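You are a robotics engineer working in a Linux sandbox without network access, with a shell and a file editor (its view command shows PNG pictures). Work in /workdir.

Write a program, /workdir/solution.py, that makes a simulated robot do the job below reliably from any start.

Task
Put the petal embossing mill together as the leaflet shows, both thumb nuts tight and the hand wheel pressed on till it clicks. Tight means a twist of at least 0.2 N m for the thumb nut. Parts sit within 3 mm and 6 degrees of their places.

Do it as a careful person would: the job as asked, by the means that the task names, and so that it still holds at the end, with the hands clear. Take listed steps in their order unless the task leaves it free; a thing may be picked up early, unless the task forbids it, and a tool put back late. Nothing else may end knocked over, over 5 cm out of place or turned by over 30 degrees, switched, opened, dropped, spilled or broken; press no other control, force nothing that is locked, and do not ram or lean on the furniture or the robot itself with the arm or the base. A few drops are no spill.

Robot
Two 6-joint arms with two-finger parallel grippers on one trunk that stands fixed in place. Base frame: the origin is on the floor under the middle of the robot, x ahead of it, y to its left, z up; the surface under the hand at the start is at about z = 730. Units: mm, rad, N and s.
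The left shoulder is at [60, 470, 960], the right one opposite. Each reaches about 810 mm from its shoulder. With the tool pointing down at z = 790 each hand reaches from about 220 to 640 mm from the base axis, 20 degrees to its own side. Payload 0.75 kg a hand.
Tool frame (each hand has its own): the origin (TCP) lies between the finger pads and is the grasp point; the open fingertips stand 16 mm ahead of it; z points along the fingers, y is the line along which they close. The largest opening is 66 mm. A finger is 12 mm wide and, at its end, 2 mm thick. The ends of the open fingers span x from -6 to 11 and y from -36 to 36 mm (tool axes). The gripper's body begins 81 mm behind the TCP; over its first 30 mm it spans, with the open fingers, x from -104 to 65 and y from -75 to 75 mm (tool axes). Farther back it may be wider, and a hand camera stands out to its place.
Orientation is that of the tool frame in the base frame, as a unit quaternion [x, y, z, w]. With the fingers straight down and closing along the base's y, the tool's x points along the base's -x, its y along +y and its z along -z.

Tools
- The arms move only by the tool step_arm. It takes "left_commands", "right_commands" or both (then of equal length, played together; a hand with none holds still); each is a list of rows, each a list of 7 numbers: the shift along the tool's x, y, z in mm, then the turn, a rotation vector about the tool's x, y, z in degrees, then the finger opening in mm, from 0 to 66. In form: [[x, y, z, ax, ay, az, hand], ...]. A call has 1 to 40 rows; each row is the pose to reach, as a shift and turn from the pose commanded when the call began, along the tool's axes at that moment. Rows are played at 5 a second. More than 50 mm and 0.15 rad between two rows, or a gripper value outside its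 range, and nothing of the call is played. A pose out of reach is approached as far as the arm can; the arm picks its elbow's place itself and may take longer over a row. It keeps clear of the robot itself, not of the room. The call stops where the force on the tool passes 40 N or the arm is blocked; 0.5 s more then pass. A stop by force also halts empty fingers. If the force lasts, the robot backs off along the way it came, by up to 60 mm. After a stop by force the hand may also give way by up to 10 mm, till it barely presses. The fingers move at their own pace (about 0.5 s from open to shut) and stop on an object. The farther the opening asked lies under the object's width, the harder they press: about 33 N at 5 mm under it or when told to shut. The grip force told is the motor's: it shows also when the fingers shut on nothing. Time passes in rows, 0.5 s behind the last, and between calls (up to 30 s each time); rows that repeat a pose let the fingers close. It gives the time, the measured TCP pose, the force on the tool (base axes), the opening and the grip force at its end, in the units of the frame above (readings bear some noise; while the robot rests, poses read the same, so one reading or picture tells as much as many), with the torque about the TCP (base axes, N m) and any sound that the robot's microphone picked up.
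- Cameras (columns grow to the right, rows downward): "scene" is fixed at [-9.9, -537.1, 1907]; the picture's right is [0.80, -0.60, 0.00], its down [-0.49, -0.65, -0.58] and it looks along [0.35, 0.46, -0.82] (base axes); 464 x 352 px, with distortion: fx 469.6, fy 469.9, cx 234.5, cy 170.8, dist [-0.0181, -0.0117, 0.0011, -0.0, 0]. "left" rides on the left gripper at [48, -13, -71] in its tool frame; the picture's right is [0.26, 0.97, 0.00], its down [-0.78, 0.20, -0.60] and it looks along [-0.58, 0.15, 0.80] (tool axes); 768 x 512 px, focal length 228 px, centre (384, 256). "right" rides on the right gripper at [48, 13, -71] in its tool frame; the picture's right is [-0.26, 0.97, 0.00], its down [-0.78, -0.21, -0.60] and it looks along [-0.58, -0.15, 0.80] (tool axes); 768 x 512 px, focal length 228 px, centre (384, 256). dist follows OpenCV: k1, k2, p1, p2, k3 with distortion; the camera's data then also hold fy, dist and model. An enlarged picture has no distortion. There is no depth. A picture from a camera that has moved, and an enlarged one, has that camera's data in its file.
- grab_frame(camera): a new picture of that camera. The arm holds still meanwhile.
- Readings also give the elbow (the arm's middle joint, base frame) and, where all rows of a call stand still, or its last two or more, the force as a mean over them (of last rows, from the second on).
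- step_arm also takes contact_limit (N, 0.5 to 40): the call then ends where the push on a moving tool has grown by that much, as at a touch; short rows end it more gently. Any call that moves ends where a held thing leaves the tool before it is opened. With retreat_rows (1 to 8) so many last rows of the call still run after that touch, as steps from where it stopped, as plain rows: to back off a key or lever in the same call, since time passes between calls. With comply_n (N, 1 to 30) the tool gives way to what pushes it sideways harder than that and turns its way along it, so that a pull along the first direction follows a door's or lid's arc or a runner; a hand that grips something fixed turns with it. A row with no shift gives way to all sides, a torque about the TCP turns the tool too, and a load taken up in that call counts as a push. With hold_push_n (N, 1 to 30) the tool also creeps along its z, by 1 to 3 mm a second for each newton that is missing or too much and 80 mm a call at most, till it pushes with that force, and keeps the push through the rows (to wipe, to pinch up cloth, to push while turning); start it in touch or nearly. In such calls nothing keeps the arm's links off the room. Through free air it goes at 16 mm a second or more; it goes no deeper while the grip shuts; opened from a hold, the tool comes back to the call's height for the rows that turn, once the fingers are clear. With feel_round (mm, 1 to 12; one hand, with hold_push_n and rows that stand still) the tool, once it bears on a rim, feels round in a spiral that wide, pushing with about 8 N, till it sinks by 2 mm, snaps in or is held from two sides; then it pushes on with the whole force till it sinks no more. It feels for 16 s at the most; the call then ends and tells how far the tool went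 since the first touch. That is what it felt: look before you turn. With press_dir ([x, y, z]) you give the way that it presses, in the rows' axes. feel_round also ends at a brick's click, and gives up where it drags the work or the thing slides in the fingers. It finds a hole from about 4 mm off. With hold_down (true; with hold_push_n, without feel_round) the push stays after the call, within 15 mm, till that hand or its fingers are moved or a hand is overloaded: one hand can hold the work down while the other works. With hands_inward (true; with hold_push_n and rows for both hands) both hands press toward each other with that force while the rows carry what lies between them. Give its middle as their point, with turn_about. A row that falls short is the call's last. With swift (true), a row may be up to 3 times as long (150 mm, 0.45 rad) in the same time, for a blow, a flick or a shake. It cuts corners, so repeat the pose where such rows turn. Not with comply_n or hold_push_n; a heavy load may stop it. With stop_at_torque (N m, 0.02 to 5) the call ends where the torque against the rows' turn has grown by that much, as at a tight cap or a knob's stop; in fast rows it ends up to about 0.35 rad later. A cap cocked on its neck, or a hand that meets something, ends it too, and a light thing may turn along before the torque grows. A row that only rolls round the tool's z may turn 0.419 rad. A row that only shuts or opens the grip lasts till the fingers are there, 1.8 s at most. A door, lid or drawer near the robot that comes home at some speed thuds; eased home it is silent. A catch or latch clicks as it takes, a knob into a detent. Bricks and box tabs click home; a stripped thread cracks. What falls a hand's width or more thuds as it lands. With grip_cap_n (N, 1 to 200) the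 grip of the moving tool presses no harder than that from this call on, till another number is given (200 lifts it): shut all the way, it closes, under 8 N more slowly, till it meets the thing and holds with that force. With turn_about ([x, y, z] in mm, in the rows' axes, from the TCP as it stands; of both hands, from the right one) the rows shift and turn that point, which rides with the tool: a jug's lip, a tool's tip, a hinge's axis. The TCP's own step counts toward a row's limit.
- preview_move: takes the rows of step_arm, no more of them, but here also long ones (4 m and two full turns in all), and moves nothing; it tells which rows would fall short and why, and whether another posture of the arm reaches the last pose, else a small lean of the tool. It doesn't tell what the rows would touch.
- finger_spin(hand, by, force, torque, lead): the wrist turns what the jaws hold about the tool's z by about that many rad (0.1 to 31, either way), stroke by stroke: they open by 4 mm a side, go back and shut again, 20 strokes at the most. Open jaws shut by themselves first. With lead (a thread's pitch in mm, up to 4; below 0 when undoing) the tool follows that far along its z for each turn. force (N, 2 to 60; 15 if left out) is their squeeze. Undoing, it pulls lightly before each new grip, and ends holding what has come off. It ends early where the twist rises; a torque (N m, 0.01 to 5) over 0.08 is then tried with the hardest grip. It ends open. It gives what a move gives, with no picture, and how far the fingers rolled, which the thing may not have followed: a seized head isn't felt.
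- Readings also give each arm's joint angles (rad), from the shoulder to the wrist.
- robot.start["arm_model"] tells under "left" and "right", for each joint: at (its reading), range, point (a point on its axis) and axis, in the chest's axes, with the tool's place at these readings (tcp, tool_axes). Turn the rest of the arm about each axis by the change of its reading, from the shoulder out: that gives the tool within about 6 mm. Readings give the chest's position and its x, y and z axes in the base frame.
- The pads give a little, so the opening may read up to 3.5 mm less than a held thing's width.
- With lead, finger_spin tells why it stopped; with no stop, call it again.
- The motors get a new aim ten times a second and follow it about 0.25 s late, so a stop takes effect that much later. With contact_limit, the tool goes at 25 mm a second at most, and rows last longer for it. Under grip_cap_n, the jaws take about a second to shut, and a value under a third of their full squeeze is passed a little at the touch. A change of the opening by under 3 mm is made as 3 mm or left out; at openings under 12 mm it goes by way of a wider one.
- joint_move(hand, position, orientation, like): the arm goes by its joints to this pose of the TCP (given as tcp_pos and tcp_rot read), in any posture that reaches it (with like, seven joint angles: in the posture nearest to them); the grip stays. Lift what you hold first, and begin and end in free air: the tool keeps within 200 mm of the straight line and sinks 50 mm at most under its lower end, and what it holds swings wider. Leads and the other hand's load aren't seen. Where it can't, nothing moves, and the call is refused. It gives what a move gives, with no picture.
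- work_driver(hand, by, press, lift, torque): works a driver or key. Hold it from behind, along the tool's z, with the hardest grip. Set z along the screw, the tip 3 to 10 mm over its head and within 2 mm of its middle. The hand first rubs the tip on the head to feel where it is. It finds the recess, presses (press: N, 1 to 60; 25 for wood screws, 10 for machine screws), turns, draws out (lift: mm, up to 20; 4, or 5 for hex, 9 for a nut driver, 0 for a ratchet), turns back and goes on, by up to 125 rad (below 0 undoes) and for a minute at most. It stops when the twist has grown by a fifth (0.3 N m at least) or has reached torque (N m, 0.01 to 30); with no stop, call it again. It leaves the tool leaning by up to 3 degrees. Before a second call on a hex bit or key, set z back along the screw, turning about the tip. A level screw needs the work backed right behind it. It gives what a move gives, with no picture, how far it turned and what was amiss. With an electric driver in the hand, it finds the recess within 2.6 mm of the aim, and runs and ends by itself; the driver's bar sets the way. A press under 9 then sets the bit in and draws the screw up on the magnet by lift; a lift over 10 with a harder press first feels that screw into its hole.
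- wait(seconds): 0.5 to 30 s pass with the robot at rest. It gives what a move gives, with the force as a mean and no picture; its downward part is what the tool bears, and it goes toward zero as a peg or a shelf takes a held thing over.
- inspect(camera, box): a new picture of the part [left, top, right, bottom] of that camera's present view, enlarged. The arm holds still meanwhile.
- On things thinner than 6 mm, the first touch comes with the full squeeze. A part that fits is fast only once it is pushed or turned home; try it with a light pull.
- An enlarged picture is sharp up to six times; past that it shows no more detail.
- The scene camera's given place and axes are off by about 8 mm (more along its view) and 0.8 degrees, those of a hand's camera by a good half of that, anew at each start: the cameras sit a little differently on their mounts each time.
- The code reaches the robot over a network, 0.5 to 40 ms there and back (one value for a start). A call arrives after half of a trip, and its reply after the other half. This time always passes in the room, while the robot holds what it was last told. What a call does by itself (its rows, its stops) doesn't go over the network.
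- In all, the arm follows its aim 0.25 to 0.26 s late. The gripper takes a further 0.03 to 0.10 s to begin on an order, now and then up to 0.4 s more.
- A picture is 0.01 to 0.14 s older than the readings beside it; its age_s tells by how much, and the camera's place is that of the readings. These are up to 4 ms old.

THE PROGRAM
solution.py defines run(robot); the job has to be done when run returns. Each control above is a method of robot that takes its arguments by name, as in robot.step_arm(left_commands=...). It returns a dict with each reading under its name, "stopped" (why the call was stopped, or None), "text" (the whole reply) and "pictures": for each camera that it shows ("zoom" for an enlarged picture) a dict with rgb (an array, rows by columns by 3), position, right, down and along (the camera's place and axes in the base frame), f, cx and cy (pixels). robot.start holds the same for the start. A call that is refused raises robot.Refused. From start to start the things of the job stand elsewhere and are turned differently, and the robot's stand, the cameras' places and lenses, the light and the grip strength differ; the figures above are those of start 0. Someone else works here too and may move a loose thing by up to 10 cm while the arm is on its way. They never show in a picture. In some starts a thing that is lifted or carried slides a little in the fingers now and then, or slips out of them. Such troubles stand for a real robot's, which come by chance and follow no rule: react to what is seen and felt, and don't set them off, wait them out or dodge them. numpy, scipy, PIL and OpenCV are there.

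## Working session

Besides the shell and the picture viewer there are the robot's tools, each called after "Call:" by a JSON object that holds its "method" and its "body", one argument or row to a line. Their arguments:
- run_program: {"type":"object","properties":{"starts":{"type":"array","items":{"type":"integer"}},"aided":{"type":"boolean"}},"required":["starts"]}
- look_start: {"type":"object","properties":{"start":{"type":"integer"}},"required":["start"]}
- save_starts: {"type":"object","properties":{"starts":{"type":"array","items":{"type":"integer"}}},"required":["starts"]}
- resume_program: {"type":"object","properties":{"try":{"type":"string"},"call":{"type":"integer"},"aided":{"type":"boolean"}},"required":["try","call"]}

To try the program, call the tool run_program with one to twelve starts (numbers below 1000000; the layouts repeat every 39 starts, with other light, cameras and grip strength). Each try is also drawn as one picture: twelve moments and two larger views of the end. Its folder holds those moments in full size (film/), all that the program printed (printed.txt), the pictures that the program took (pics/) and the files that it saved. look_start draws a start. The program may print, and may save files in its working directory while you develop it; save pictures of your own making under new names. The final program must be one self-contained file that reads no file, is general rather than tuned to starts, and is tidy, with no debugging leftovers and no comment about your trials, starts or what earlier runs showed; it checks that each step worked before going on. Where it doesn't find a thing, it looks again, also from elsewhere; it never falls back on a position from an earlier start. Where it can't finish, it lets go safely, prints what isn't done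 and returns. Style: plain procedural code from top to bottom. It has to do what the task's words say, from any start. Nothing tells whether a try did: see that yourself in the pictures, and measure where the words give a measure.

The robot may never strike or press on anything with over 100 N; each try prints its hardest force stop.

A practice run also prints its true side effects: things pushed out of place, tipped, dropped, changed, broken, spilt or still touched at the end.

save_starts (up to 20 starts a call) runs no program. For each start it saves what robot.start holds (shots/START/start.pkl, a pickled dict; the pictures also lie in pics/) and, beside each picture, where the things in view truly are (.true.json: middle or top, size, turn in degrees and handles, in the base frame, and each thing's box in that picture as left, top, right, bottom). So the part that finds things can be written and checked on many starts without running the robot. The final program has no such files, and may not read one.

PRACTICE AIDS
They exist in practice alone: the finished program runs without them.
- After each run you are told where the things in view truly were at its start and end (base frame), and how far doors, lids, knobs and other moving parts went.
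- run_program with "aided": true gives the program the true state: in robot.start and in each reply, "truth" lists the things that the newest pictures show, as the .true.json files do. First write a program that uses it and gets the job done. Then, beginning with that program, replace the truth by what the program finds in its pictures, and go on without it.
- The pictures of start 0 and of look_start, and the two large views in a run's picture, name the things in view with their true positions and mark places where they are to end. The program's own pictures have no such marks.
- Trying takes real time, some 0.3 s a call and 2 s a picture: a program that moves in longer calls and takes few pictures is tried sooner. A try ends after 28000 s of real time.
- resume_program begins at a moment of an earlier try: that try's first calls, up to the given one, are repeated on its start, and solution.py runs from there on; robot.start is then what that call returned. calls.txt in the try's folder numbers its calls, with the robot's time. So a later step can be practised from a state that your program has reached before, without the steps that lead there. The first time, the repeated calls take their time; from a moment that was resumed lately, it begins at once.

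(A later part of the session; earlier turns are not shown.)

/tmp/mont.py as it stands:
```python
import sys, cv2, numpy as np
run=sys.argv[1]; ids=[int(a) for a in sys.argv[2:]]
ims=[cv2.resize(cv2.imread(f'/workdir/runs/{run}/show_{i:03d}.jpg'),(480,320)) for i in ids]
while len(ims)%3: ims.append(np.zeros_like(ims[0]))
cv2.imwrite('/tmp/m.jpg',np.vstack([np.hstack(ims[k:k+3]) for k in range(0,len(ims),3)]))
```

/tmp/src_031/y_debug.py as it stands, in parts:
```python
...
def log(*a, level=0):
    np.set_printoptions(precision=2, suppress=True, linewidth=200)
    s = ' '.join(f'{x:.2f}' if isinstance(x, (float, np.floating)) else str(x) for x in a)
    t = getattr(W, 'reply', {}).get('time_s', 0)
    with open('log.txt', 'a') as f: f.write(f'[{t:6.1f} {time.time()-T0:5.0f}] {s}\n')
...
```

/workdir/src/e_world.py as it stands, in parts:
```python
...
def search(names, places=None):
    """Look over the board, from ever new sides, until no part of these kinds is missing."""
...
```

View /tmp/m.jpg

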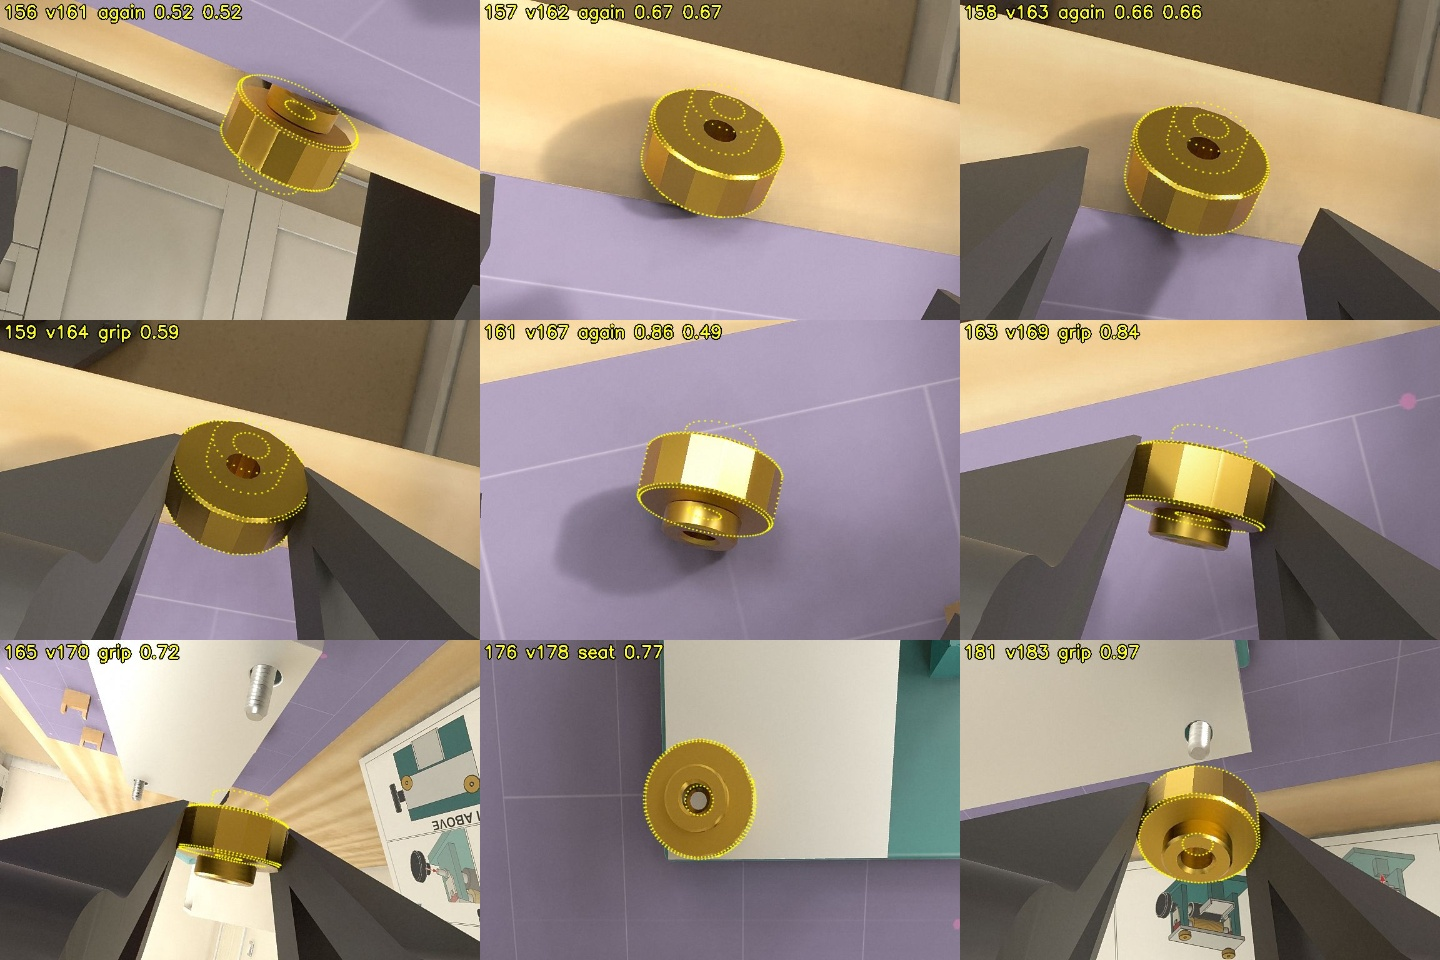

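```bash
cd /workdir; sed -n 66,257p src/b_models.py
```

```text
    return model


CHEEK_Y, STUD_X, CHEEK_TOP, BRIDGE_TOP, THREAD_TOP, STUD_TOP = 62.1, 19.0, 116.1, 124.1, 130.0, 135.0


def frame_shape():
    arc = np.arange(0, 91, 15) * DEG
    corner = np.array([[np.cos(u) * np.cos(v), np.sin(u) * np.cos(v), np.sin(v)] for u in arc[::6] for v in arc])
    pieces = [np.vstack([[-14, 0, 7.85] + s * ([61.4, 73.4, 5.25] + 2.6 * corner) for s in box(-1, 1, -1, 1, -1, 1)])]
    for s in (1, -1):
        y0, y1 = s * (CHEEK_Y - 6), s * (CHEEK_Y + 6)
        pieces.append(box(-28, 28, y0, y1, 15.7, 52.9))
        for u in (1, -1):
            pieces.append(box(u * 5.4, u * 28, y0, y1, 52.9, 64.4))
            pieces.append(np.vstack([box(u * 10.05, u * 28, y0, y1, 64.4, 113),
                                     box(u * 12, u * 28, y0 + s * 1.45, y1 - s * 1.45, CHEEK_TOP, CHEEK_TOP)]))
        pieces.append(lathe([(2.9, CHEEK_TOP), (2.9, STUD_TOP - 0.8), (2.1, STUD_TOP)], 24, s * STUD_X, s * CHEEK_Y))
        wall = np.array([[0, 15.7], [0, 59.9], [-0.2, 59.9], [-4.06, 57.7], [-4.06, 15.7]])
        pieces.append(prism((wall + [8.35, 0]) * [s, 1] - [56.2, 0], 1, -14.45, 14.45))
        pieces.append(prism((wall + [14.45, 0]) * [s, 1], 0, -64.55, -47.85))
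    return shape(pieces, step=2)


def block_shape(height, notch=None):
    pieces = [prism([[s * 9.55, 0], [s * 9.55, height], [s * 6.4, height], [s * 6.4, 1.4], [s * 7.6, 0]], 0, u * 9.55, u * 14.1)
              for s in (1, -1) for u in (1, -1)]
    pieces.append(prism([[u * x, z] for u in (1, -1) for x, z in ((8.3, 0), (9.55, 1.4), (9.55, notch or height))], 1, -9.55, 9.55))
    if notch:
        pieces += [prism([[u * 9.55, notch], [u * 5.38, notch], [u * 5.38, height - 1.6], [u * 6.8, height], [u * 9.55, height]],
                         1, -9.55, 9.55) for u in (1, -1)]
    return shape(pieces, step=1)


def roller_shape(radius, bevel, collar, long_end=None):
    pieces = [lathe([(radius - bevel, -35), (radius, -35 + bevel), (radius, 35 - bevel), (radius - bevel, 35)], 36)]
    for s, end in ((1, 73), (-1, long_end or 73)):
        pieces.append(lathe([(8, s * 35), (8, s * (collar - 0.5)), (7.5, s * collar)], 24))
        pieces.append(lathe([(5, s * collar), (5, s * (end - 1)), (4, s * end)], 24))
    if long_end:
        pieces.append(lathe([(7, -74), (7, -77)], 24))
    return shape([along_y(P) for P in pieces], step=2)


def nut_shape():
    return shape([lathe([(12.8, 5), (13.27, 5.45), (13.27, 14.55), (12.8, 15)]), lathe([(7, 0), (7, 5)])],
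                 [(ring(3.33, 15, 24), Z), (ring(3.33, 0, 24), -Z)], step=1)


def wheel_shape():
    return shape([along_y(lathe([(24.6, -31.3), (27.6, -28.8), (27.6, -17.9), (25.6, -15.9)], 48)),
                  along_y(lathe([(11, -15.9), (11, -0.8), (10.2, 0)]))], [(along_y(ring(6.8, 0, 24)), Y)])


def feed_shape():
    return shape([box(-25, 25, -29, 29, 30.7, 34.9), box(-4.15, 4.15, -10, 10, 0, 30.7)]
                 + [box(-25, 25, s * 26.75, s * 29, 34.9, 44) for s in (1, -1)])


def bridge_shape():
    return shape([box(-28, 28, -76, 76, 0, 8)],
                 [(ring(4, z, 24, s * STUD_X, s * CHEEK_Y), n) for s in (1, -1) for z, n in ((8, Z), (0, -Z))], step=2)


# ---------------------------------------------------------------- the gripper, in tool axes

PAD = np.array([3.5, 0, 9.0])
FINGER = [np.array([[-0.7, 0, 14.1], [9.3, 0, 14.4], [-0.7, 1.6, 14.1], [9.3, 1.6, 14.4],
                    [-20, 5.4, -40], [19.9, 5.4, -40], [-20, 25.8, -40], [19.9, 25.8, -40]]),
          box(-21, 31, 5.4, 27, -81, -40)]
BODY = [box(-22, 32, -75, 75, -112, -81), box(36, 67, -30, 30, -92, -62), box(-108, -58, -24, 24, -135, -94),
        box(-60, 36, -30, 30, -200, -108)]


def finger_shape(opening, pieces=1):
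    return shape([(P + [0, opening / 2 - 0.1, 0]) * [1, s, 1] for s in (1, -1) for P in FINGER[:pieces]], step=1.2)


def gripper(opening, body_pieces):
    return solid([(P + [0, opening / 2, 0]) * [1, s, 1] for s in (1, -1) for P in FINGER] + BODY[:body_pieces])


def surface(corners, step):
    """Points spread over a piece whose eight corners are given as two rectangles."""
    counts = [int(np.ceil(np.abs(corners[k::2 * k] - corners[::2 * k]).max() / step)) + 1 for k in (4, 2, 1)]
    grid = np.stack(np.meshgrid(*[np.linspace(0, 1, n) for n in counts]), -1).reshape(-1, 3)
    grid = grid[((grid == 0) | (grid == 1)).any(1)]
    weights = np.prod([np.where(box(0, 1, 0, 1, 0, 1)[:, k], grid[:, k:k + 1], 1 - grid[:, k:k + 1]) for k in range(3)], 0)
    return weights @ corners


def finger_slice(z0, z1):
    ends = [FINGER[0][:4] + (FINGER[0][4:] - FINGER[0][:4]) * (14.2 - z) / 54.2 for z in (z0, z1)]
    return np.vstack(ends)


FINGER_SKIN = np.vstack([surface(finger_slice(15.5, -8), 4), surface(finger_slice(-13, -40), 9), surface(FINGER[1], 14)])
BODY_SKIN = np.vstack([surface(P, 21) for P in BODY])


def hand_skin(opening):
    """Points on the hand, and the room that each of them should have to spare."""
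    finger = FINGER_SKIN + [0, opening / 2, 0]
    points = np.vstack([finger, finger * [1, -1, 1], BODY_SKIN])
    return points, np.interp(points[:, 2], [-85, -40, 0], [7, 2.5, 0])


# ---------------------------------------------------------------- the parts

def turns_about(axis, n):
    return spin(np.outer(np.arange(n) * 2 * np.pi / n, axis))


def grasps(model, pinches):
    """Tool poses in the part's axes for pinches (point, closing axis, width, cost), from all sides.

    A pinch of endless cost serves only to fetch a part that is hemmed in.
    """
    poses, widths, costs = [], [], []
    for point, axis, width, cost in pinches:
        for way in (axis, -axis):
            across = np.roll(axis, 1)
            G = pose(np.c_[np.cross(way, across), way, across], point) @ turns_about(Y, 48) @ shift(-PAD)
            points, spare = hand_skin(width + 5)
            room = (distance(model, carry(G, points).reshape(-1, 3)).reshape(len(G), -1) - spare).min(1)
            G = G[room > 1]
            poses.append(G)
            widths += [width] * len(G)
            costs += [cost] * len(G)
    return np.concatenate(poses), np.array(widths), np.array(costs, float)


def resting(model, downs):
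    """Poses in which the part lies on the plane z = 0, one for each face nearest to the given directions."""
    faces = ConvexHull(model.corners).equations
    chosen = [faces[np.argmax(faces[:, :3] @ unit(d))] for d in downs]
    poses = [pose(align(f[:3] + 1e-7 * X, -Z), [0, 0, -f[3]]) for f in chosen]
    return np.array([shift(-carry(T, [model.centre])[0] * [1, 1, 0]) @ T for T in poses])


def kind(name, model, colours, same, downs, pinches, entry, gate, axis=0 * X, steady=1, way=-Z, lifted=0.0, mass=0.03,
         twin=None, crisp=1.0, snap=0.0):
    """What is known of a part: its looks, the turns that leave it the same, how it lies and how it is held.

    It goes into its seat along way: entry mm before the seat it is still clear of the mill, and from gate mm
    on it must be in line. A round part has an axis. So many of its rests are steady enough to lay it down in.
    On its holder it lies lifted mm high. Turned end over end about the point twin, it looks almost the same.
    crisp tells how well its edges show. Its last snap mm go only under a firm push.
    """
    G, widths, costs = grasps(model, pinches)
    return Record(name=name, model=model, colours=colours, same=same, rests=resting(model, downs), grasps=G, widths=widths,
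                  costs=costs, entry=entry, gate=gate, axis=axis, steady=steady, way=way, lifted=lifted, mass=mass, crisp=crisp,
                  snap=snap, twins=[] if twin is None else [nudge(np.eye(4), np.r_[0, 0, 0, np.pi * X], np.array(twin))])


def part_kinds():
    half = turns_about(Z, 2)
    round_y = turns_about(Y, 24)
    roller_pinches = [([0, y, 0], X, 33.2, abs(y) / 12) for y in (0, -12, 12)]
    sides = [-Z, Y, X, Z]
    kinds = [
        kind('rubber roller', roller_shape(16.7, 1, 55, 92), ('dark', 'pale'), round_y, [-Z], roller_pinches, 66, 17, Y,
             lifted=7, mass=0.15, twin=[0, 0, 0]),
        kind('bearing block', block_shape(33, 22.4), ('pale',), half, sides,
             [([0, 0, 16], Y, 19.1, 0), ([0, 0, 17], X, 28.2, 0.6)]
             + [pinch for s in (1, -1) for pinch in (([0, 7.5 * s, 23], X, 28.2, 0.8), ([0, 7 * s, 16.5], Z, 33, 1.5))], 50, 53, steady=3, twin=[0, 0, 16.5]),
        kind('brass roller', roller_shape(16.4, 0.3, 51.7), ('gold', 'pale'), np.concatenate([round_y, half[1] @ round_y]),
             [-Z], roller_pinches, 30, 15, Y, lifted=7, mass=0.3),
        kind('pressure block', block_shape(16), ('red',), half, sides,
             [([0, 0, 11.5], Y, 19.1, 0), ([0, 0, 8], Y, 19.1, 0.8), ([0, 0, 8], Z, 16, 1)]
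             + [([0, y, 9], X, 28.2, 1.2) for y in (-7.5, 7.5)], 17, 20, steady=3, twin=[0, 0, 8]),
        kind('bridge plate', bridge_shape(), ('pale',), half, [-Z],
             [([0, y, z], X, 56, (y / 18) ** 2 + cost) for y in (0, -15, 15, -32, 32) for z, cost in ((4.5, 0), (7.5, 2), (9.3, 5))],
             19, 23, lifted=10, mass=0.15),
        kind('thumb nut', nut_shape(), ('gold',), turns_about(Z, 24), [-Z, Z, X], [([0, 0, 10.5], Y, 26.4, 0)], 6, 9, Z,
             steady=3, mass=0.05, crisp=0.8),
        kind('hand wheel', wheel_shape(), ('dark',), round_y, [-Y, -Z, Y - 0.9 * Z],
             [([0, -23.6, 0], X, 54.4, 0)], 17, 20, Y, way=Y, lifted=7, mass=0.08, crisp=0.78, snap=3.5),
        kind('feed table', feed_shape(), ('pale',), half, [-Z, X - 0.7 * Z, Y - 0.7 * Z, Z],
             [([x, 0, 37.5], Y, 58, abs(x) / 20) for x in (0, -10)] + [([0, 0, 34.5], X, 50, 0.8)]
             + [([16, y, 44.6], Y, 2.3, np.inf) for y in (-27.9, 27.9)], 20, 24, mass=0.08)]
    return {k.name: k for k in kinds}


SEATS = [('rubber roller', [0, 0, 57.9]),
         ('bearing block', [0, CHEEK_Y, 66.4]), ('bearing block', [0, -CHEEK_Y, 66.4]),
         ('brass roller', [0, 0, 93.8]),
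         ('pressure block', [0, CHEEK_Y, 99.4]), ('pressure block', [0, -CHEEK_Y, 99.4]),
         ('bridge plate', [0, 0, CHEEK_TOP]),
         ('thumb nut', [STUD_X, CHEEK_Y, THREAD_TOP]), ('thumb nut', [-STUD_X, -CHEEK_Y, THREAD_TOP]),
         ('hand wheel', [0, -76, 58.8]),
         ('feed table', [-56.2, 0, 40.0])]
```

```bash
cd /workdir; sed -n 818,864p runs/034_start35/log.txt | cut -c1-210 | grep -v "closed\|truth\|  frame left\|  frame right"; grep -i "feed\|moved\|someone" runs/034_start35/printed.txt | head
```

```text
[1156.1  2189]  frame seen True
[1156.1  2189]   show 225 v209 seat 0.86
[1156.1  2189]  seat hand wheel 0.86 [-0.42 -0.39  0.75] [0.08 0.   0.05] True True
[1157.4  2190] CHECKPOINT 10 time 1157.40
[1157.4  2190] ===== 10 feed table
[1157.4  2190] direct feed table ('right', np.float64(1.6035068467319267)) seat [0.17 0.95]
[1157.4  2190] pick plan right 1.60 rough False width 58.00 tool z [-0.01  0.6  -0.8 ] x [ 0.  -0.8 -0.6] q [ 0.65  0.79  1.44  0.85  0.7  -1.62]
[1160.0  2194]   show 226 v211 again 0.13 0.02
[1161.3  2198] TROUBLE the feed table is not where it was
[1167.2  2208]   show 227 v214 feed ta 0.32 0.25
[1192.1  2238]   show 228 v218 feed ta 0.61 0.38
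[1211.2  2261]   show 229 v221 feed ta 0.44 0.34
[1228.5  2282]   show 230 v223 feed ta 0.03 0.01
[1228.5  2286]   show 231 v224 feed ta 0.04 0.02
[1260.4  2323]   show 232 v228 feed ta 0.28 0.20
[1314.3  2385]   show 233 v234 feed ta 0.75 0.54
[1314.3  2385]    settle [238] [np.float64(0.68)]
[1314.3  2385] found feed table [455.78 -18.   757.29] up [-1.    0.02  0.06] yaw 115.12
[1314.3  2386] direct feed table None seat [0.17 0.95]
[1314.3  2422] rough 26.00
[1351.3  2457]   show 234 v235 again 0.70 0.70
[1351.3  2457]    settle [269] [np.float64(0.64)]
[1351.3  2497] pick plan left 19.43 rough True width 8.00 tool z [-0.26 -0.43 -0.87] x [ 0.28 -0.89  0.36] q [0.64 1.18 0.59 0.56 1.38 2.3 ]
[1391.2  2534]   show 235 v236 again 0.66 0.39
[1391.2  2534]    settle [322] [np.float64(0.61)]
[1391.2  2534]  seen again [-0.96 -1.24  1.26] [ 0.61  0.09 -0.3 ]
[1393.0  2537]   show 236 v237 again 0.71 0.47
[1393.0  2537]    settle [665] [np.float64(0.63)]
[1393.0  2537]  seen again [-0.06 -0.02 -0.05] [ 0.17 -0.02  0.02]
[1394.7  2539]    arrive [-1.44  1.49 -3.57] [ 0.54  0.47 -0.16]
[1396.3  2541]    arrive [ 0.28 -0.15 -0.05] [ 0.26 -0.28 -0.  ]
[1397.0  2542]    advance [-1.58 -2.49 -5.23] miss [0.49 0.17 1.2 ] [ 0.16 -0.34 -0.26] force [-13.3  12.1   3.6]
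[1397.7  2543]    advance [-1.58 -2.49 -5.23] miss [ 0.45 -0.51  1.85] [ 0.03 -0.44 -0.26] force [-22.8  16.5   5. ]
[1399.3  2546]    arrive [ 0.92 -0.96  1.66] [-0.02 -0.35  0.  ]
[1400.9  2548]    arrive [-0.51  0.76 -1.61] [ 0.37  0.14 -0.1 ]
[1402.5  2550]    arrive [1.07 0.18 1.55] [-0.2  -0.22 -0.09]
[1403.2  2551]    advance [-1.58 -2.49 -5.23] miss [0.01 0.03 1.75] [-0.18 -0.19 -0.17] force [-14.8  12.4   3.7]
[1403.9  2551]    advance [-1.58 -2.49 -5.23] miss [0.94 0.57 1.42] [-0.24 -0.22 -0.08] force [-21.7  16.9   3.5]
[1405.0  2555]  gripped 5.40 of 8.00 32.90
[1406.8  2562]   show 237 v238 grip 0.68
[1406.8  2562]  grip 0.68 True [0.05 0.09 0.81] [0.17 0.7  0.19] opening 5.40
[1406.8  2563] relay plan 28.94 [249.19 218.   763.4 ] up [-0.91 -0.32  0.26]
[1413.0  2582] stopped stopped in row 3 (left hand): the force on the tool passed its limit at 40 N (the readings are from after the stop); the commanded pose is now the measured one [-17.8  12.4   1.8] [ 0.03 
[1413.8  2583] TROUBLE the left arm was stopped: stopped in row 3 (left hand): the force on the tool passed its limit at 40 N (the readings are from after the stop); the commanded pose is now the measured one
[1414.8  2585] relay plan 28.94 [249.19 218.   763.4 ] up [-0.91 -0.32  0.26]
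[1414.8  2589] TROUBLE the left arm has no free way
[1421.4  2597] relay plan 28.94 [249.19 218.   763.4 ] up [-0.91 -0.32  0.26]
```

```bash
cd /workdir; sed -n 872,966p runs/034_start36/log.txt | cut -c1-190 | grep -v "closed\|truth\|  frame left\|  frame right\|arrive"
```

```text
[1220.5  2323] ===== 10 feed table
[1220.5  2324] direct feed table ('left', np.float64(0.3755910953656157)) seat [0.15  inf]
[1220.5  2324] pick plan left 0.38 rough False width 58.00 tool z [ 0.18  0.17 -0.97] x [-0.7  -0.67 -0.25] q [ 1.06  0.55  1.75 -0.17  0.93  2.07]
[1228.4  2334]   show 223 v213 again 0.10 0.00
[1229.7  2339]   show 224 v215 feed ta 0.64 0.58
[1229.7  2339]    settle [313] [np.float64(0.65)]
[1229.7  2339] found feed table [298.92  45.15 755.44] up [-0.91 -0.08  0.4 ] yaw 12.86
[1229.7  2339] TROUBLE the feed table is not where it was
[1229.7  2340] direct feed table ('left', np.float64(1.565118362828934)) seat [0.15  inf]
[1229.7  2340] pick plan left 1.57 rough False width 58.00 tool z [-0.3  -0.21 -0.93] x [ 0.87  0.34 -0.36] q [ 0.84  0.71  1.48  0.58  1.02 -2.11]
[1243.4  2355]   show 225 v216 again 0.74 0.74
[1243.4  2355]    settle [663] [np.float64(0.72)]
[1243.4  2355]  seen again [ 5.98  4.74 -3.7 ] [10.26 -8.39  0.99]
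[1243.4  2355] TROUBLE the feed table lies differently now
[1243.4  2355] direct feed table ('left', np.float64(0.8461208587265157)) seat [0.15  inf]
[1243.4  2355] pick plan left 0.85 rough False width 58.00 tool z [-0.16 -0.05 -0.99] x [ 0.9   0.4  -0.17] q [ 0.91  0.75  1.41  0.31  1.05 -1.86]
[1245.7  2359]   show 226 v217 again 0.67 0.67
[1245.7  2359]    settle [571] [np.float64(0.69)]
[1245.7  2359]  seen again [ 0.29 -0.9  -1.09] [-0.6  -0.68  0.88]
[1247.4  2362]   show 227 v218 again 0.71 0.71
[1247.4  2362]    settle [881] [np.float64(0.62)]
[1247.4  2362]  seen again [-0.16  0.15  0.37] [ 0.52 -0.7  -0.09]
[1249.8  2365]    advance [-0.82 -0.29 -5.94] miss [-0.08 -0.93  1.09] [-0.39 -0.16  0.15] force [ 2.6 -2.7  4.5]
[1250.5  2366]    advance [-0.82 -0.29 -5.94] miss [ 0.69 -0.49  1.04] [-0.46 -0.21  0.23] force [ 1.2 -0.7  4.7]
[1252.1  2370]  gripped 57.50 of 58.00 30.30
[1254.3  2375]   show 228 v219 grip 0.34
[1254.3  2375]  grip 0.34 False [14.02  2.11 14.66] [1.13 1.97 0.16] opening 57.00
[1254.3  2375] bring 0.63 tool z [ 0.71  0.02 -0.71] x [0.71 0.01 0.71] q [ 1.01  0.51  1.94 -1.13  0.72 -1.04]
[1260.4  2387]   show 229 v221 frame 0.86
[1260.4  2388]  frame seen False
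[1260.4  2388]  sliver [ 0.39 -2.29 -0.03] [ 0.06 -0.   -0.26]
[1260.4  2389]   show 230 v220 grip 0.43
[1260.4  2389]  grip 0.43 False [ 3.84 -0.75  4.86] [ 0.45  2.01 -0.07] opening 57.00
[1260.4  2389]   show 231 v220 aim
[1264.1  2397]  peek 0.08 0.10 [-62.78 -62.74  25.35  -0.29  -0.01  -0.  ]
[1264.1  2399]   show 232 v223 frame 0.59
[1264.1  2399]  frame seen True
[1266.1  2405]   show 233 v225 frame 0.84
[1266.1  2405]  frame seen False
[1266.1  2406]  sliver [-0.51 -0.1   0.13] [-0.02 -0.04 -0.02]
[1266.1  2406]   show 234 v224 grip 0.45
[1266.1  2406]  grip 0.45 True [ 0.09 -0.22  0.03] [ 0.21  0.12 -0.09] opening 57.00
[1266.1  2406]   show 235 v224 aim
[1275.0  2434]   show 236 v227 frame 0.78
[1275.0  2434]  frame seen True
[1275.0  2435]   show 237 v226 grip 0.74
[1275.0  2435]  grip 0.74 False [28.23  1.23  4.21] [ 0.64 49.33  0.85] opening 57.00
[1275.0  2435]   show 238 v226 aim
[1285.7  2463]    advance [ 0.   0.  -2.5] miss [ 0.3  -0.08  0.44] [-0.1 -0.1 -0.1] force [ 3.  -0.8  4.4]
[1286.4  2464]    advance [ 0.   0.  -2.5] miss [-0.3   0.32  0.62] [-0.06 -0.05 -0.14] force [ 2.8 -1.3  5.4]
[1287.1  2465]    advance [ 0.    0.   -5.66] miss [ 0.41 -0.07 -0.44] [-0.04 -0.04  0.23] force [ 2.  -1.5  4.6]
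[1287.8  2466]    advance [ 0.    0.   -5.66] miss [ 0.45  0.31 -0.07] [ 0.02 -0.09  0.34] force [ 2.1 -1.4  5. ]
[1288.5  2468]    advance [ 0.    0.   -5.66] miss [-1.23  0.3  -1.26] [0.04 0.1  0.24] force [ 2.3 -1.6  6.1]
[1289.3  2470]    advance [ 0.    0.   -5.66] miss [-2.94  0.61 -3.18] [0.17 0.41 0.15] force [ 4.9 -1.9  5.9]
[1289.3  2473]   show 239 v229 frame 0.60
[1289.3  2473]  frame seen False
[1289.3  2473]  sliver [0.04 0.36 0.1 ] [ 0.06  0.01 -0.05]
[1289.3  2474]   show 240 v228 grip 0.66
[1289.3  2474]  grip 0.66 False [ 3.75  0.12 -8.64] [-1.05 24.18  0.72] opening 57.20
[1289.3  2474]   show 241 v228 aim
[1289.3  2474]  pushed feed table of 24 left -1.23
[1293.2  2483]   show 242 v231 frame 0.83
[1293.2  2483]  frame seen False
[1293.2  2483]   show 243 v230 seat 0.79
[1293.2  2483]  seat feed table 0.79 [14.35  0.76 -9.19] [ 2.82  2.18 -0.77] False False
[1301.1  2494]   show 244 v233 frame 0.67
[1301.1  2494]  frame seen True
[1301.1  2494]   show 245 v232 seat 0.39
[1301.1  2494]  seat feed table 0.39 [-6.83 -2.45 -9.99] [0.52 5.48 0.25] False True
[1301.1  2494] TROUBLE the feed table does not sit right
[1301.1  2494] direct feed table ('left', np.float64(0.24422763822706578)) seat [0.15  inf]
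[1301.1  2494] pick plan left 0.24 rough False width 58.00 tool z [ 0.17  0.01 -0.99] x [-0.99 -0.01 -0.17] q [ 0.79  0.55  1.61 -0.04  0.88  0.96]
[1305.3  2500]   show 246 v234 again 0.00 0.00
[1306.6  2504] TROUBLE the feed table is not where it was
[1306.6  2505] search: a place is out of sight
[1399.8  2617] search: a place is out of sight
[1521.8  2758] TROUBLE no feed table is to be found
[1521.8  2759] search: a place is out of sight
[1625.4  2882] search: a place is out of sight
[1739.4  3027] TROUBLE no feed table is to be found
[1739.4  3028] search: a place is out of sight
```

```bash
cd /workdir; python3 /tmp/mont.py 034_start36 225 227 228 230 234 237 240 243 245; cp /tmp/m.jpg /tmp/m36.jpg; python3 /tmp/mont.py 034_start35 226 228 233 234 235 237; cp /tmp/m.jpg /tmp/m35.jpg
```

```text
(no output)
```

View /tmp/m36.jpg

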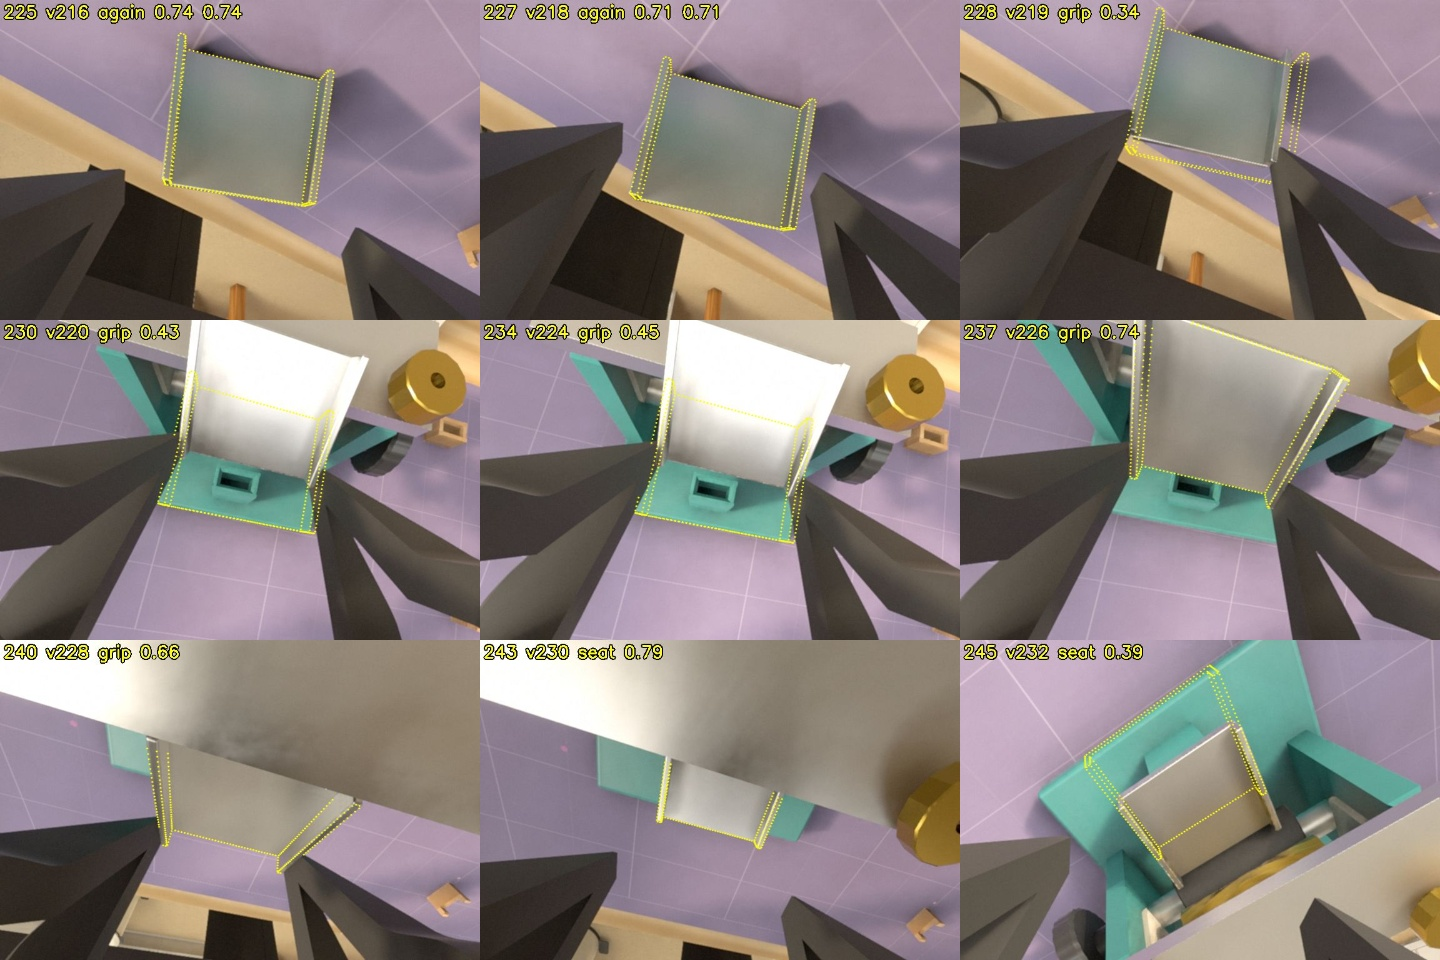

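View /tmp/m35.jpg

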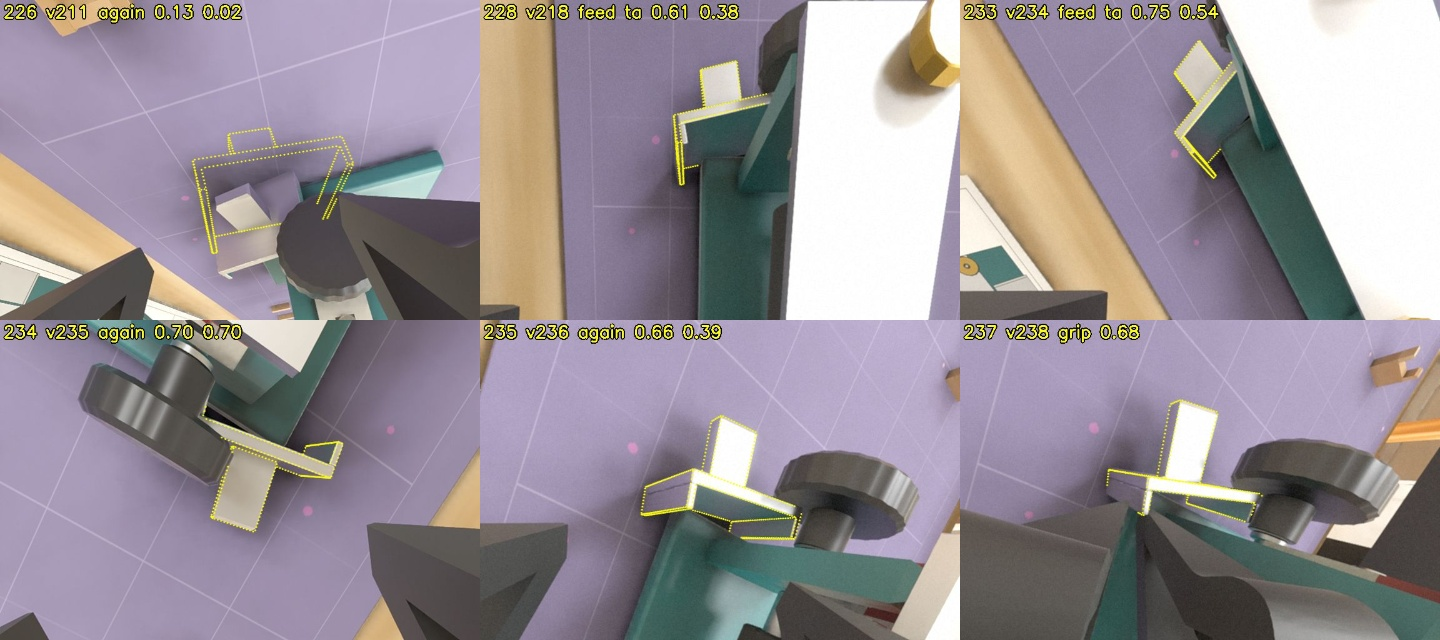

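```bash
cd /workdir; grep -n "feed table\|hemmed\|=====\|stopped" runs/034_start35/log.txt | head -30 | cut -c1-170; ls runs/034_start35/film | head -20 | tr '\n' ' '; grep -n "press \|bring" runs/034_start35/log.txt | tail -12 | cut -c1-170; tail -5 runs/034_start35/printed.txt
```

```text
64:[ 167.0   253] found feed table [450.6  -53.55 758.96] up [-0.02  0.01  1.  ] yaw 90.62
66:[ 168.8   260] hemmed in pressure block [525.47  36.45 737.66]
90:[ 217.2   335] ===== 0 rubber roller
140:[ 256.7   406] ===== 1 bearing block
194:[ 290.4   470] ===== 2 bearing block
249:[ 338.6   547] ===== 3 brass roller
298:[ 383.1   634] ===== 4 pressure block
353:[ 420.4   705] ===== 5 pressure block
427:[ 498.2   831] ===== 6 bridge plate
492:[ 543.8   910] ===== 7 thumb nut
599:[ 794.3  1448] stopped stopped in row 7 (left hand): the torque grew by the amount asked; the commanded pose is now the measured one [ 5.  -3.7  4.2] [-0.19  0.02 -0.
600:[ 795.0  1450]   stroke -35.86 miss [-7.21 -3.46 -1.3 ] [  -0.33    0.04 -144.14] F [5.0, -3.7, 4.2] M [-0.19, 0.02, -0.28] twist -0.28 24.10 stopped in row 7 (left h
604:[ 800.8  1464] stopped stopped in row 3 (left hand): the torque grew by the amount asked; the commanded pose is now the measured one [ 6.8 -4.5  2.6] [ 0.09  0.21 -0.
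605:[ 801.6  1466]   stroke -8.81 miss [-6.21 -6.38 -1.42] [  -0.11   -0.   -171.19] F [6.8, -4.5, 2.6] M [0.09, 0.21, -0.13] twist -0.13 25.60 stopped in row 3 (left han
612:[ 807.4  1476] ===== 8 thumb nut
748:[1100.0  2075] stopped stopped in row 8 (left hand): the torque grew by the amount asked; the commanded pose is now the measured one [-9.7 14.9 -4.9] [-0.34 -0.16 -0.
749:[1100.8  2077]   stroke -36.01 miss [-0.9  -0.61 -1.58] [  0.17  -0.31 -68.99] F [-9.7, 14.9, -4.9] M [-0.34, -0.16, -0.43] twist -0.38 24.10 stopped in row 8 (left h
753:[1106.6  2088] stopped stopped in row 3 (left hand): the torque grew by the amount asked; the commanded pose is now the measured one [-9.5 16.2 -5.3] [-0.25 -0.11 -0.
754:[1107.3  2090]   stroke -1.75 miss [-1.97 -1.58 -1.37] [   0.09   -0.74 -103.25] F [-9.5, 16.2, -5.3] M [-0.25, -0.11, -0.05] twist 0.01 25.20 stopped in row 3 (left 
761:[1113.8  2099] ===== 9 hand wheel
822:[1157.4  2190] ===== 10 feed table
823:[1157.4  2190] direct feed table ('right', np.float64(1.6035068467319267)) seat [0.17 0.95]
826:[1161.3  2198] TROUBLE the feed table is not where it was
835:[1314.3  2385] found feed table [455.78 -18.   757.29] up [-1.    0.02  0.06] yaw 115.12
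836:[1314.3  2386] direct feed table None seat [0.17 0.95]
860:[1413.0  2582] stopped stopped in row 3 (left hand): the force on the tool passed its limit at 40 N (the readings are from after the stop); the commanded pose is now 
861:[1413.8  2583] TROUBLE the left arm was stopped: stopped in row 3 (left hand): the force on the tool passed its limit at 40 N (the readings are from after the stop); 
00_0s.png 01_49s.png 02_93s.png 03_169s.png 04_251s.png 05_351s.png 06_485s.png 07_668s.png 08_880s.png 09_1091s.png 10_1278s.png 11_1471s.png 393:[ 478.7   791] bring 1.49 tool z [ 0.26 -0.01 -0.97] x [ 0.97 -0.01  0.26] q [ 0.97  0.77  1.07 -0.21  1.19 -2.12]
448:[ 520.2   862] bring 0.09 tool z [-0.01  0.   -1.  ] x [0.01 1.   0.  ] q [ 0.82  0.72  1.11  0.02  1.36 -0.77]
507:[ 556.2   931] bring 0.01 tool z [ 0.01  0.01 -1.  ] x [-0.7   0.71 -0.  ] q [ 0.72  0.58  1.3   0.    1.31 -0.09]
627:[ 822.4  1502] bring 0.21 tool z [ 0.08 -0.09 -0.99] x [-0.7   0.71 -0.12] q [0.92 0.74 1.   0.   1.32 0.12]
776:[1131.2  2121] bring 0.15 tool z [-0.    0.26 -0.97] x [ 0.   -0.97 -0.26] q [ 0.85  0.82  1.17  0.21  0.98 -0.9 ]
808:[1148.0  2169]    press 4 [-3.9 -8.   1.6] real 3.05 [-0.43  1.21  0.02]
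809:[1148.7  2171]    press 7 [ -7.5 -13.5   2.1] real 3.98 [-0.52  1.26 -0.05]
810:[1149.4  2173]    press 10 [-10.8 -22.4   2. ] real 8.68 [-0.54  1.32 -0.03]
811:[1150.1  2175]    press 13 [  1.5 -13.2   4.1] real 15.00 [-0.5   1.42 -0.18]
812:[1150.9  2177]    press 16 [ -3.  -22.    5.2] real 18.08 [-0.49  1.38 -0.32]
813:[1151.6  2179]    press 19 [ -5.7 -25.7   4.7] real 18.36 [-0.54  1.37 -0.39]
815:[1152.3  2181]    press 22 [  9.9 -12.8   9.9] real 25.15 [-0.27  2.65 -0.65]
GAVE UP the left arm has no free way
```

View /workdir/runs/034_start35/film.png

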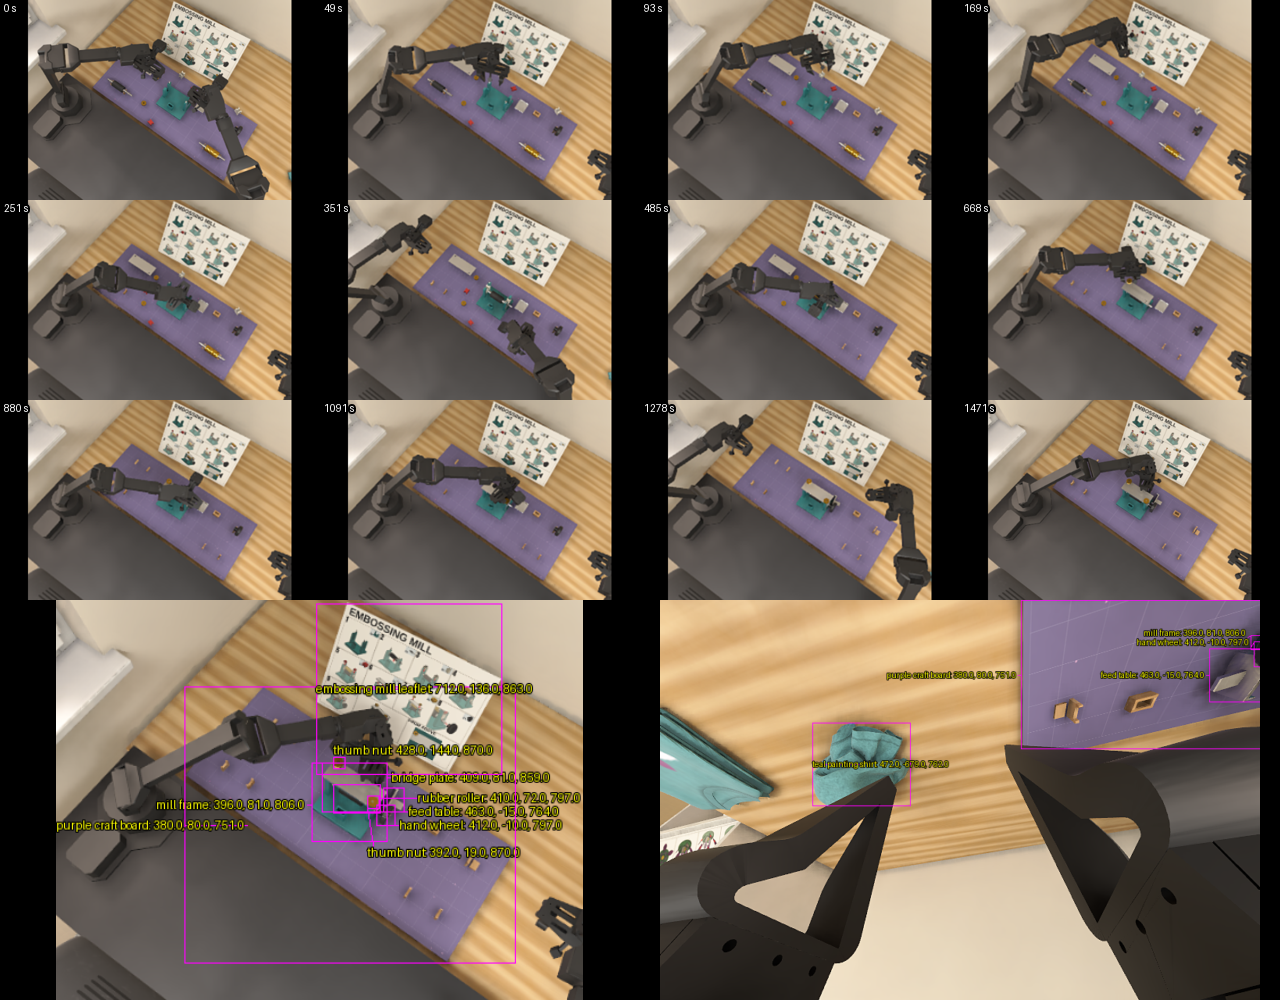

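```bash
cd /workdir; sed -n 776,821p runs/034_start35/log.txt | grep "show" | cut -c1-70 | tr '\n' ';'; echo; cat > /tmp/slides.py <<'EOF'
import re,glob,numpy as np
for f in sorted(glob.glob('/workdir/runs/03[014]_start*/log.txt'))+sorted(glob.glob('/workdir/runs/029_start*/log.txt')):
    step=''
    for l in open(f):
        if '=====' in l: step=l.split('=====')[1].strip()
        m=re.search(r'\] +grip ([\d.]+) (True|False) \[(.*?)\] \[(.*?)\] opening ([\d.]+)',l)
        if m:
            d=np.array(m[3].split(),float); a=np.array(m[4].split(),float); s=float(m[1])
            if np.linalg.norm(d)>5 or np.linalg.norm(a)>8 or s<0.45: print(f.split('/')[3],l[1:8],step,s,d,a,m[5])
EOF
python3 /tmp/slides.py; sed -n 1,184p src/c_vision.py | grep -n "^def "
```

```text
[1134.2  2128]   show 215 v204 frame 0.89;[1134.2  2128]   show 216 v203 grip 0.87;[1134.2  2128]   show 217 v203 aim;[1136.1  2135]   show 218 v206 frame 0.96;[1136.1  2135]   show 219 v205 grip 0.83;[1136.1  2135]   show 220 v205 aim;[1146.9  2166]   show 221 v208 frame 0.78;[1146.9  2166]   show 222 v207 grip 0.81;[1146.9  2166]   show 223 v207 aim;[1156.1  2188]   show 224 v210 frame 0.70;[1156.1  2189]   show 225 v209 seat 0.86;
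030_start19 1033.4  9 hand wheel 0.92 [ 2.01 -0.    6.75] [0.17 2.78 0.34] 53.80
030_start19 1137.9  10 feed table 0.78 [ 1.05 -0.05  6.09] [-0.08 -0.82 -0.09] 57.00
030_start4  155.1   0.73 [ 2.22  0.36 -5.57] [ 2.04 -3.03  0.36] 15.30
031_start22 1135.6  10 feed table 0.74 [3.15 0.21 4.41] [-0.26  0.98  0.11] 57.10
031_start23  196.2   0.63 [-3.79  0.46  0.64] [-0.6  -8.25  0.22] 2.10
031_start23  515.8  5 pressure block 0.22 [ 3.03  1.5  -4.8 ] [ 0.07 11.59 -0.1 ] 29.70
031_start23  529.6  5 pressure block 0.31 [-11.74   2.62  -7.69] [ 0.13 10.87  0.23] 29.70
034_start31 1158.1  10 feed table 0.72 [-1.35  0.08  0.95] [ 0.04 -9.2   0.02] 57.20
034_start31 1163.8  10 feed table 0.68 [-3.13 -0.18  1.18] [  0.43 -14.79  -0.18] 57.20
034_start32  310.5  3 brass roller 0.67 [1.6  0.06 5.48] [-0.1   0.09 -0.33] 32.90
034_start34  168.4  0 rubber roller 0.74 [-1.15  0.11  6.09] [-0.02  1.92  0.23] 32.80
034_start36 1254.3  10 feed table 0.34 [14.02  2.11 14.66] [1.13 1.97 0.16] 57.00
034_start36 1260.4  10 feed table 0.43 [ 3.84 -0.75  4.86] [ 0.45  2.01 -0.07] 57.00
034_start36 1275.0  10 feed table 0.74 [28.23  1.23  4.21] [ 0.64 49.33  0.85] 57.00
034_start36 1289.3  10 feed table 0.66 [ 3.75  0.12 -8.64] [-1.05 24.18  0.72] 57.20
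029_start0  124.1   0.72 [ 3.48 -0.21 -3.69] [-1.4  -0.71 -0.58] 17.60
029_start10 1194.3  10 feed table 0.35 [-1.67  1.68 -8.26] [  1.07 -21.88   1.93] 3.30
029_start10 1205.3  10 feed table 0.6 [10.08  4.95 11.96] [-3.99 36.59 -1.43] 1.90
029_start14  161.9   0.78 [-10.5    0.9    5.58] [ 2.42 -8.85  0.61] 1.80
029_start16 1160.6  9 hand wheel 0.82 [ 0.19 -0.02 -1.17] [ 0.13 -8.19  0.07] 54.00
029_start18  155.6   0.8 [-20.95   2.49 -10.44] [  0.1  -42.27  -0.2 ] 2.00
029_start19 1199.5  10 feed table 0.75 [4.77 0.08 7.8 ] [-0.79 -3.17  0.13] 57.00
029_start2  242.3   0.35 [-2.04 -0.06 -0.59] [-2.25  2.34  5.16] 26.90
029_start4  146.9   0.77 [ 0.99 -0.06 -5.99] [-1.38 -3.64 -1.08] 15.30
029_start5  150.1   0.81 [6.71 0.36 0.36] [-0.39 -1.36  1.14] 17.80
029_start5  270.4  1 bearing block 0.84 [-1.32 -0.09  5.43] [-0.2  -0.57 -0.03] 17.50
5:def view(picture, camera):
11:def project(V, points):
16:def on_plane(V, pixels, z):
22:def hidden(model, T, eye, points, grow):
37:def visible(V, model, T, others, most=1200):
51:def traces(V, model, T, i):
60:def edges_across(V, pixels, normals, reach):
72:def belief(T, shifts, turns, axes=np.eye(3)):
78:def refine(views, model, T, prior, others, widths=(6, 4, 2.5, 1.5, 1.2)):
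104:def edge_maps(V, scale):
116:def sweep(V, model, poses, reach, others, keep=3):
139:def silhouette(V, shapes, grow=0):
149:def chroma(rgb):
154:def board_tint(rgb, otherwise):
160:def colours(V):
175:def coverage(V, model, T, names, others):
```

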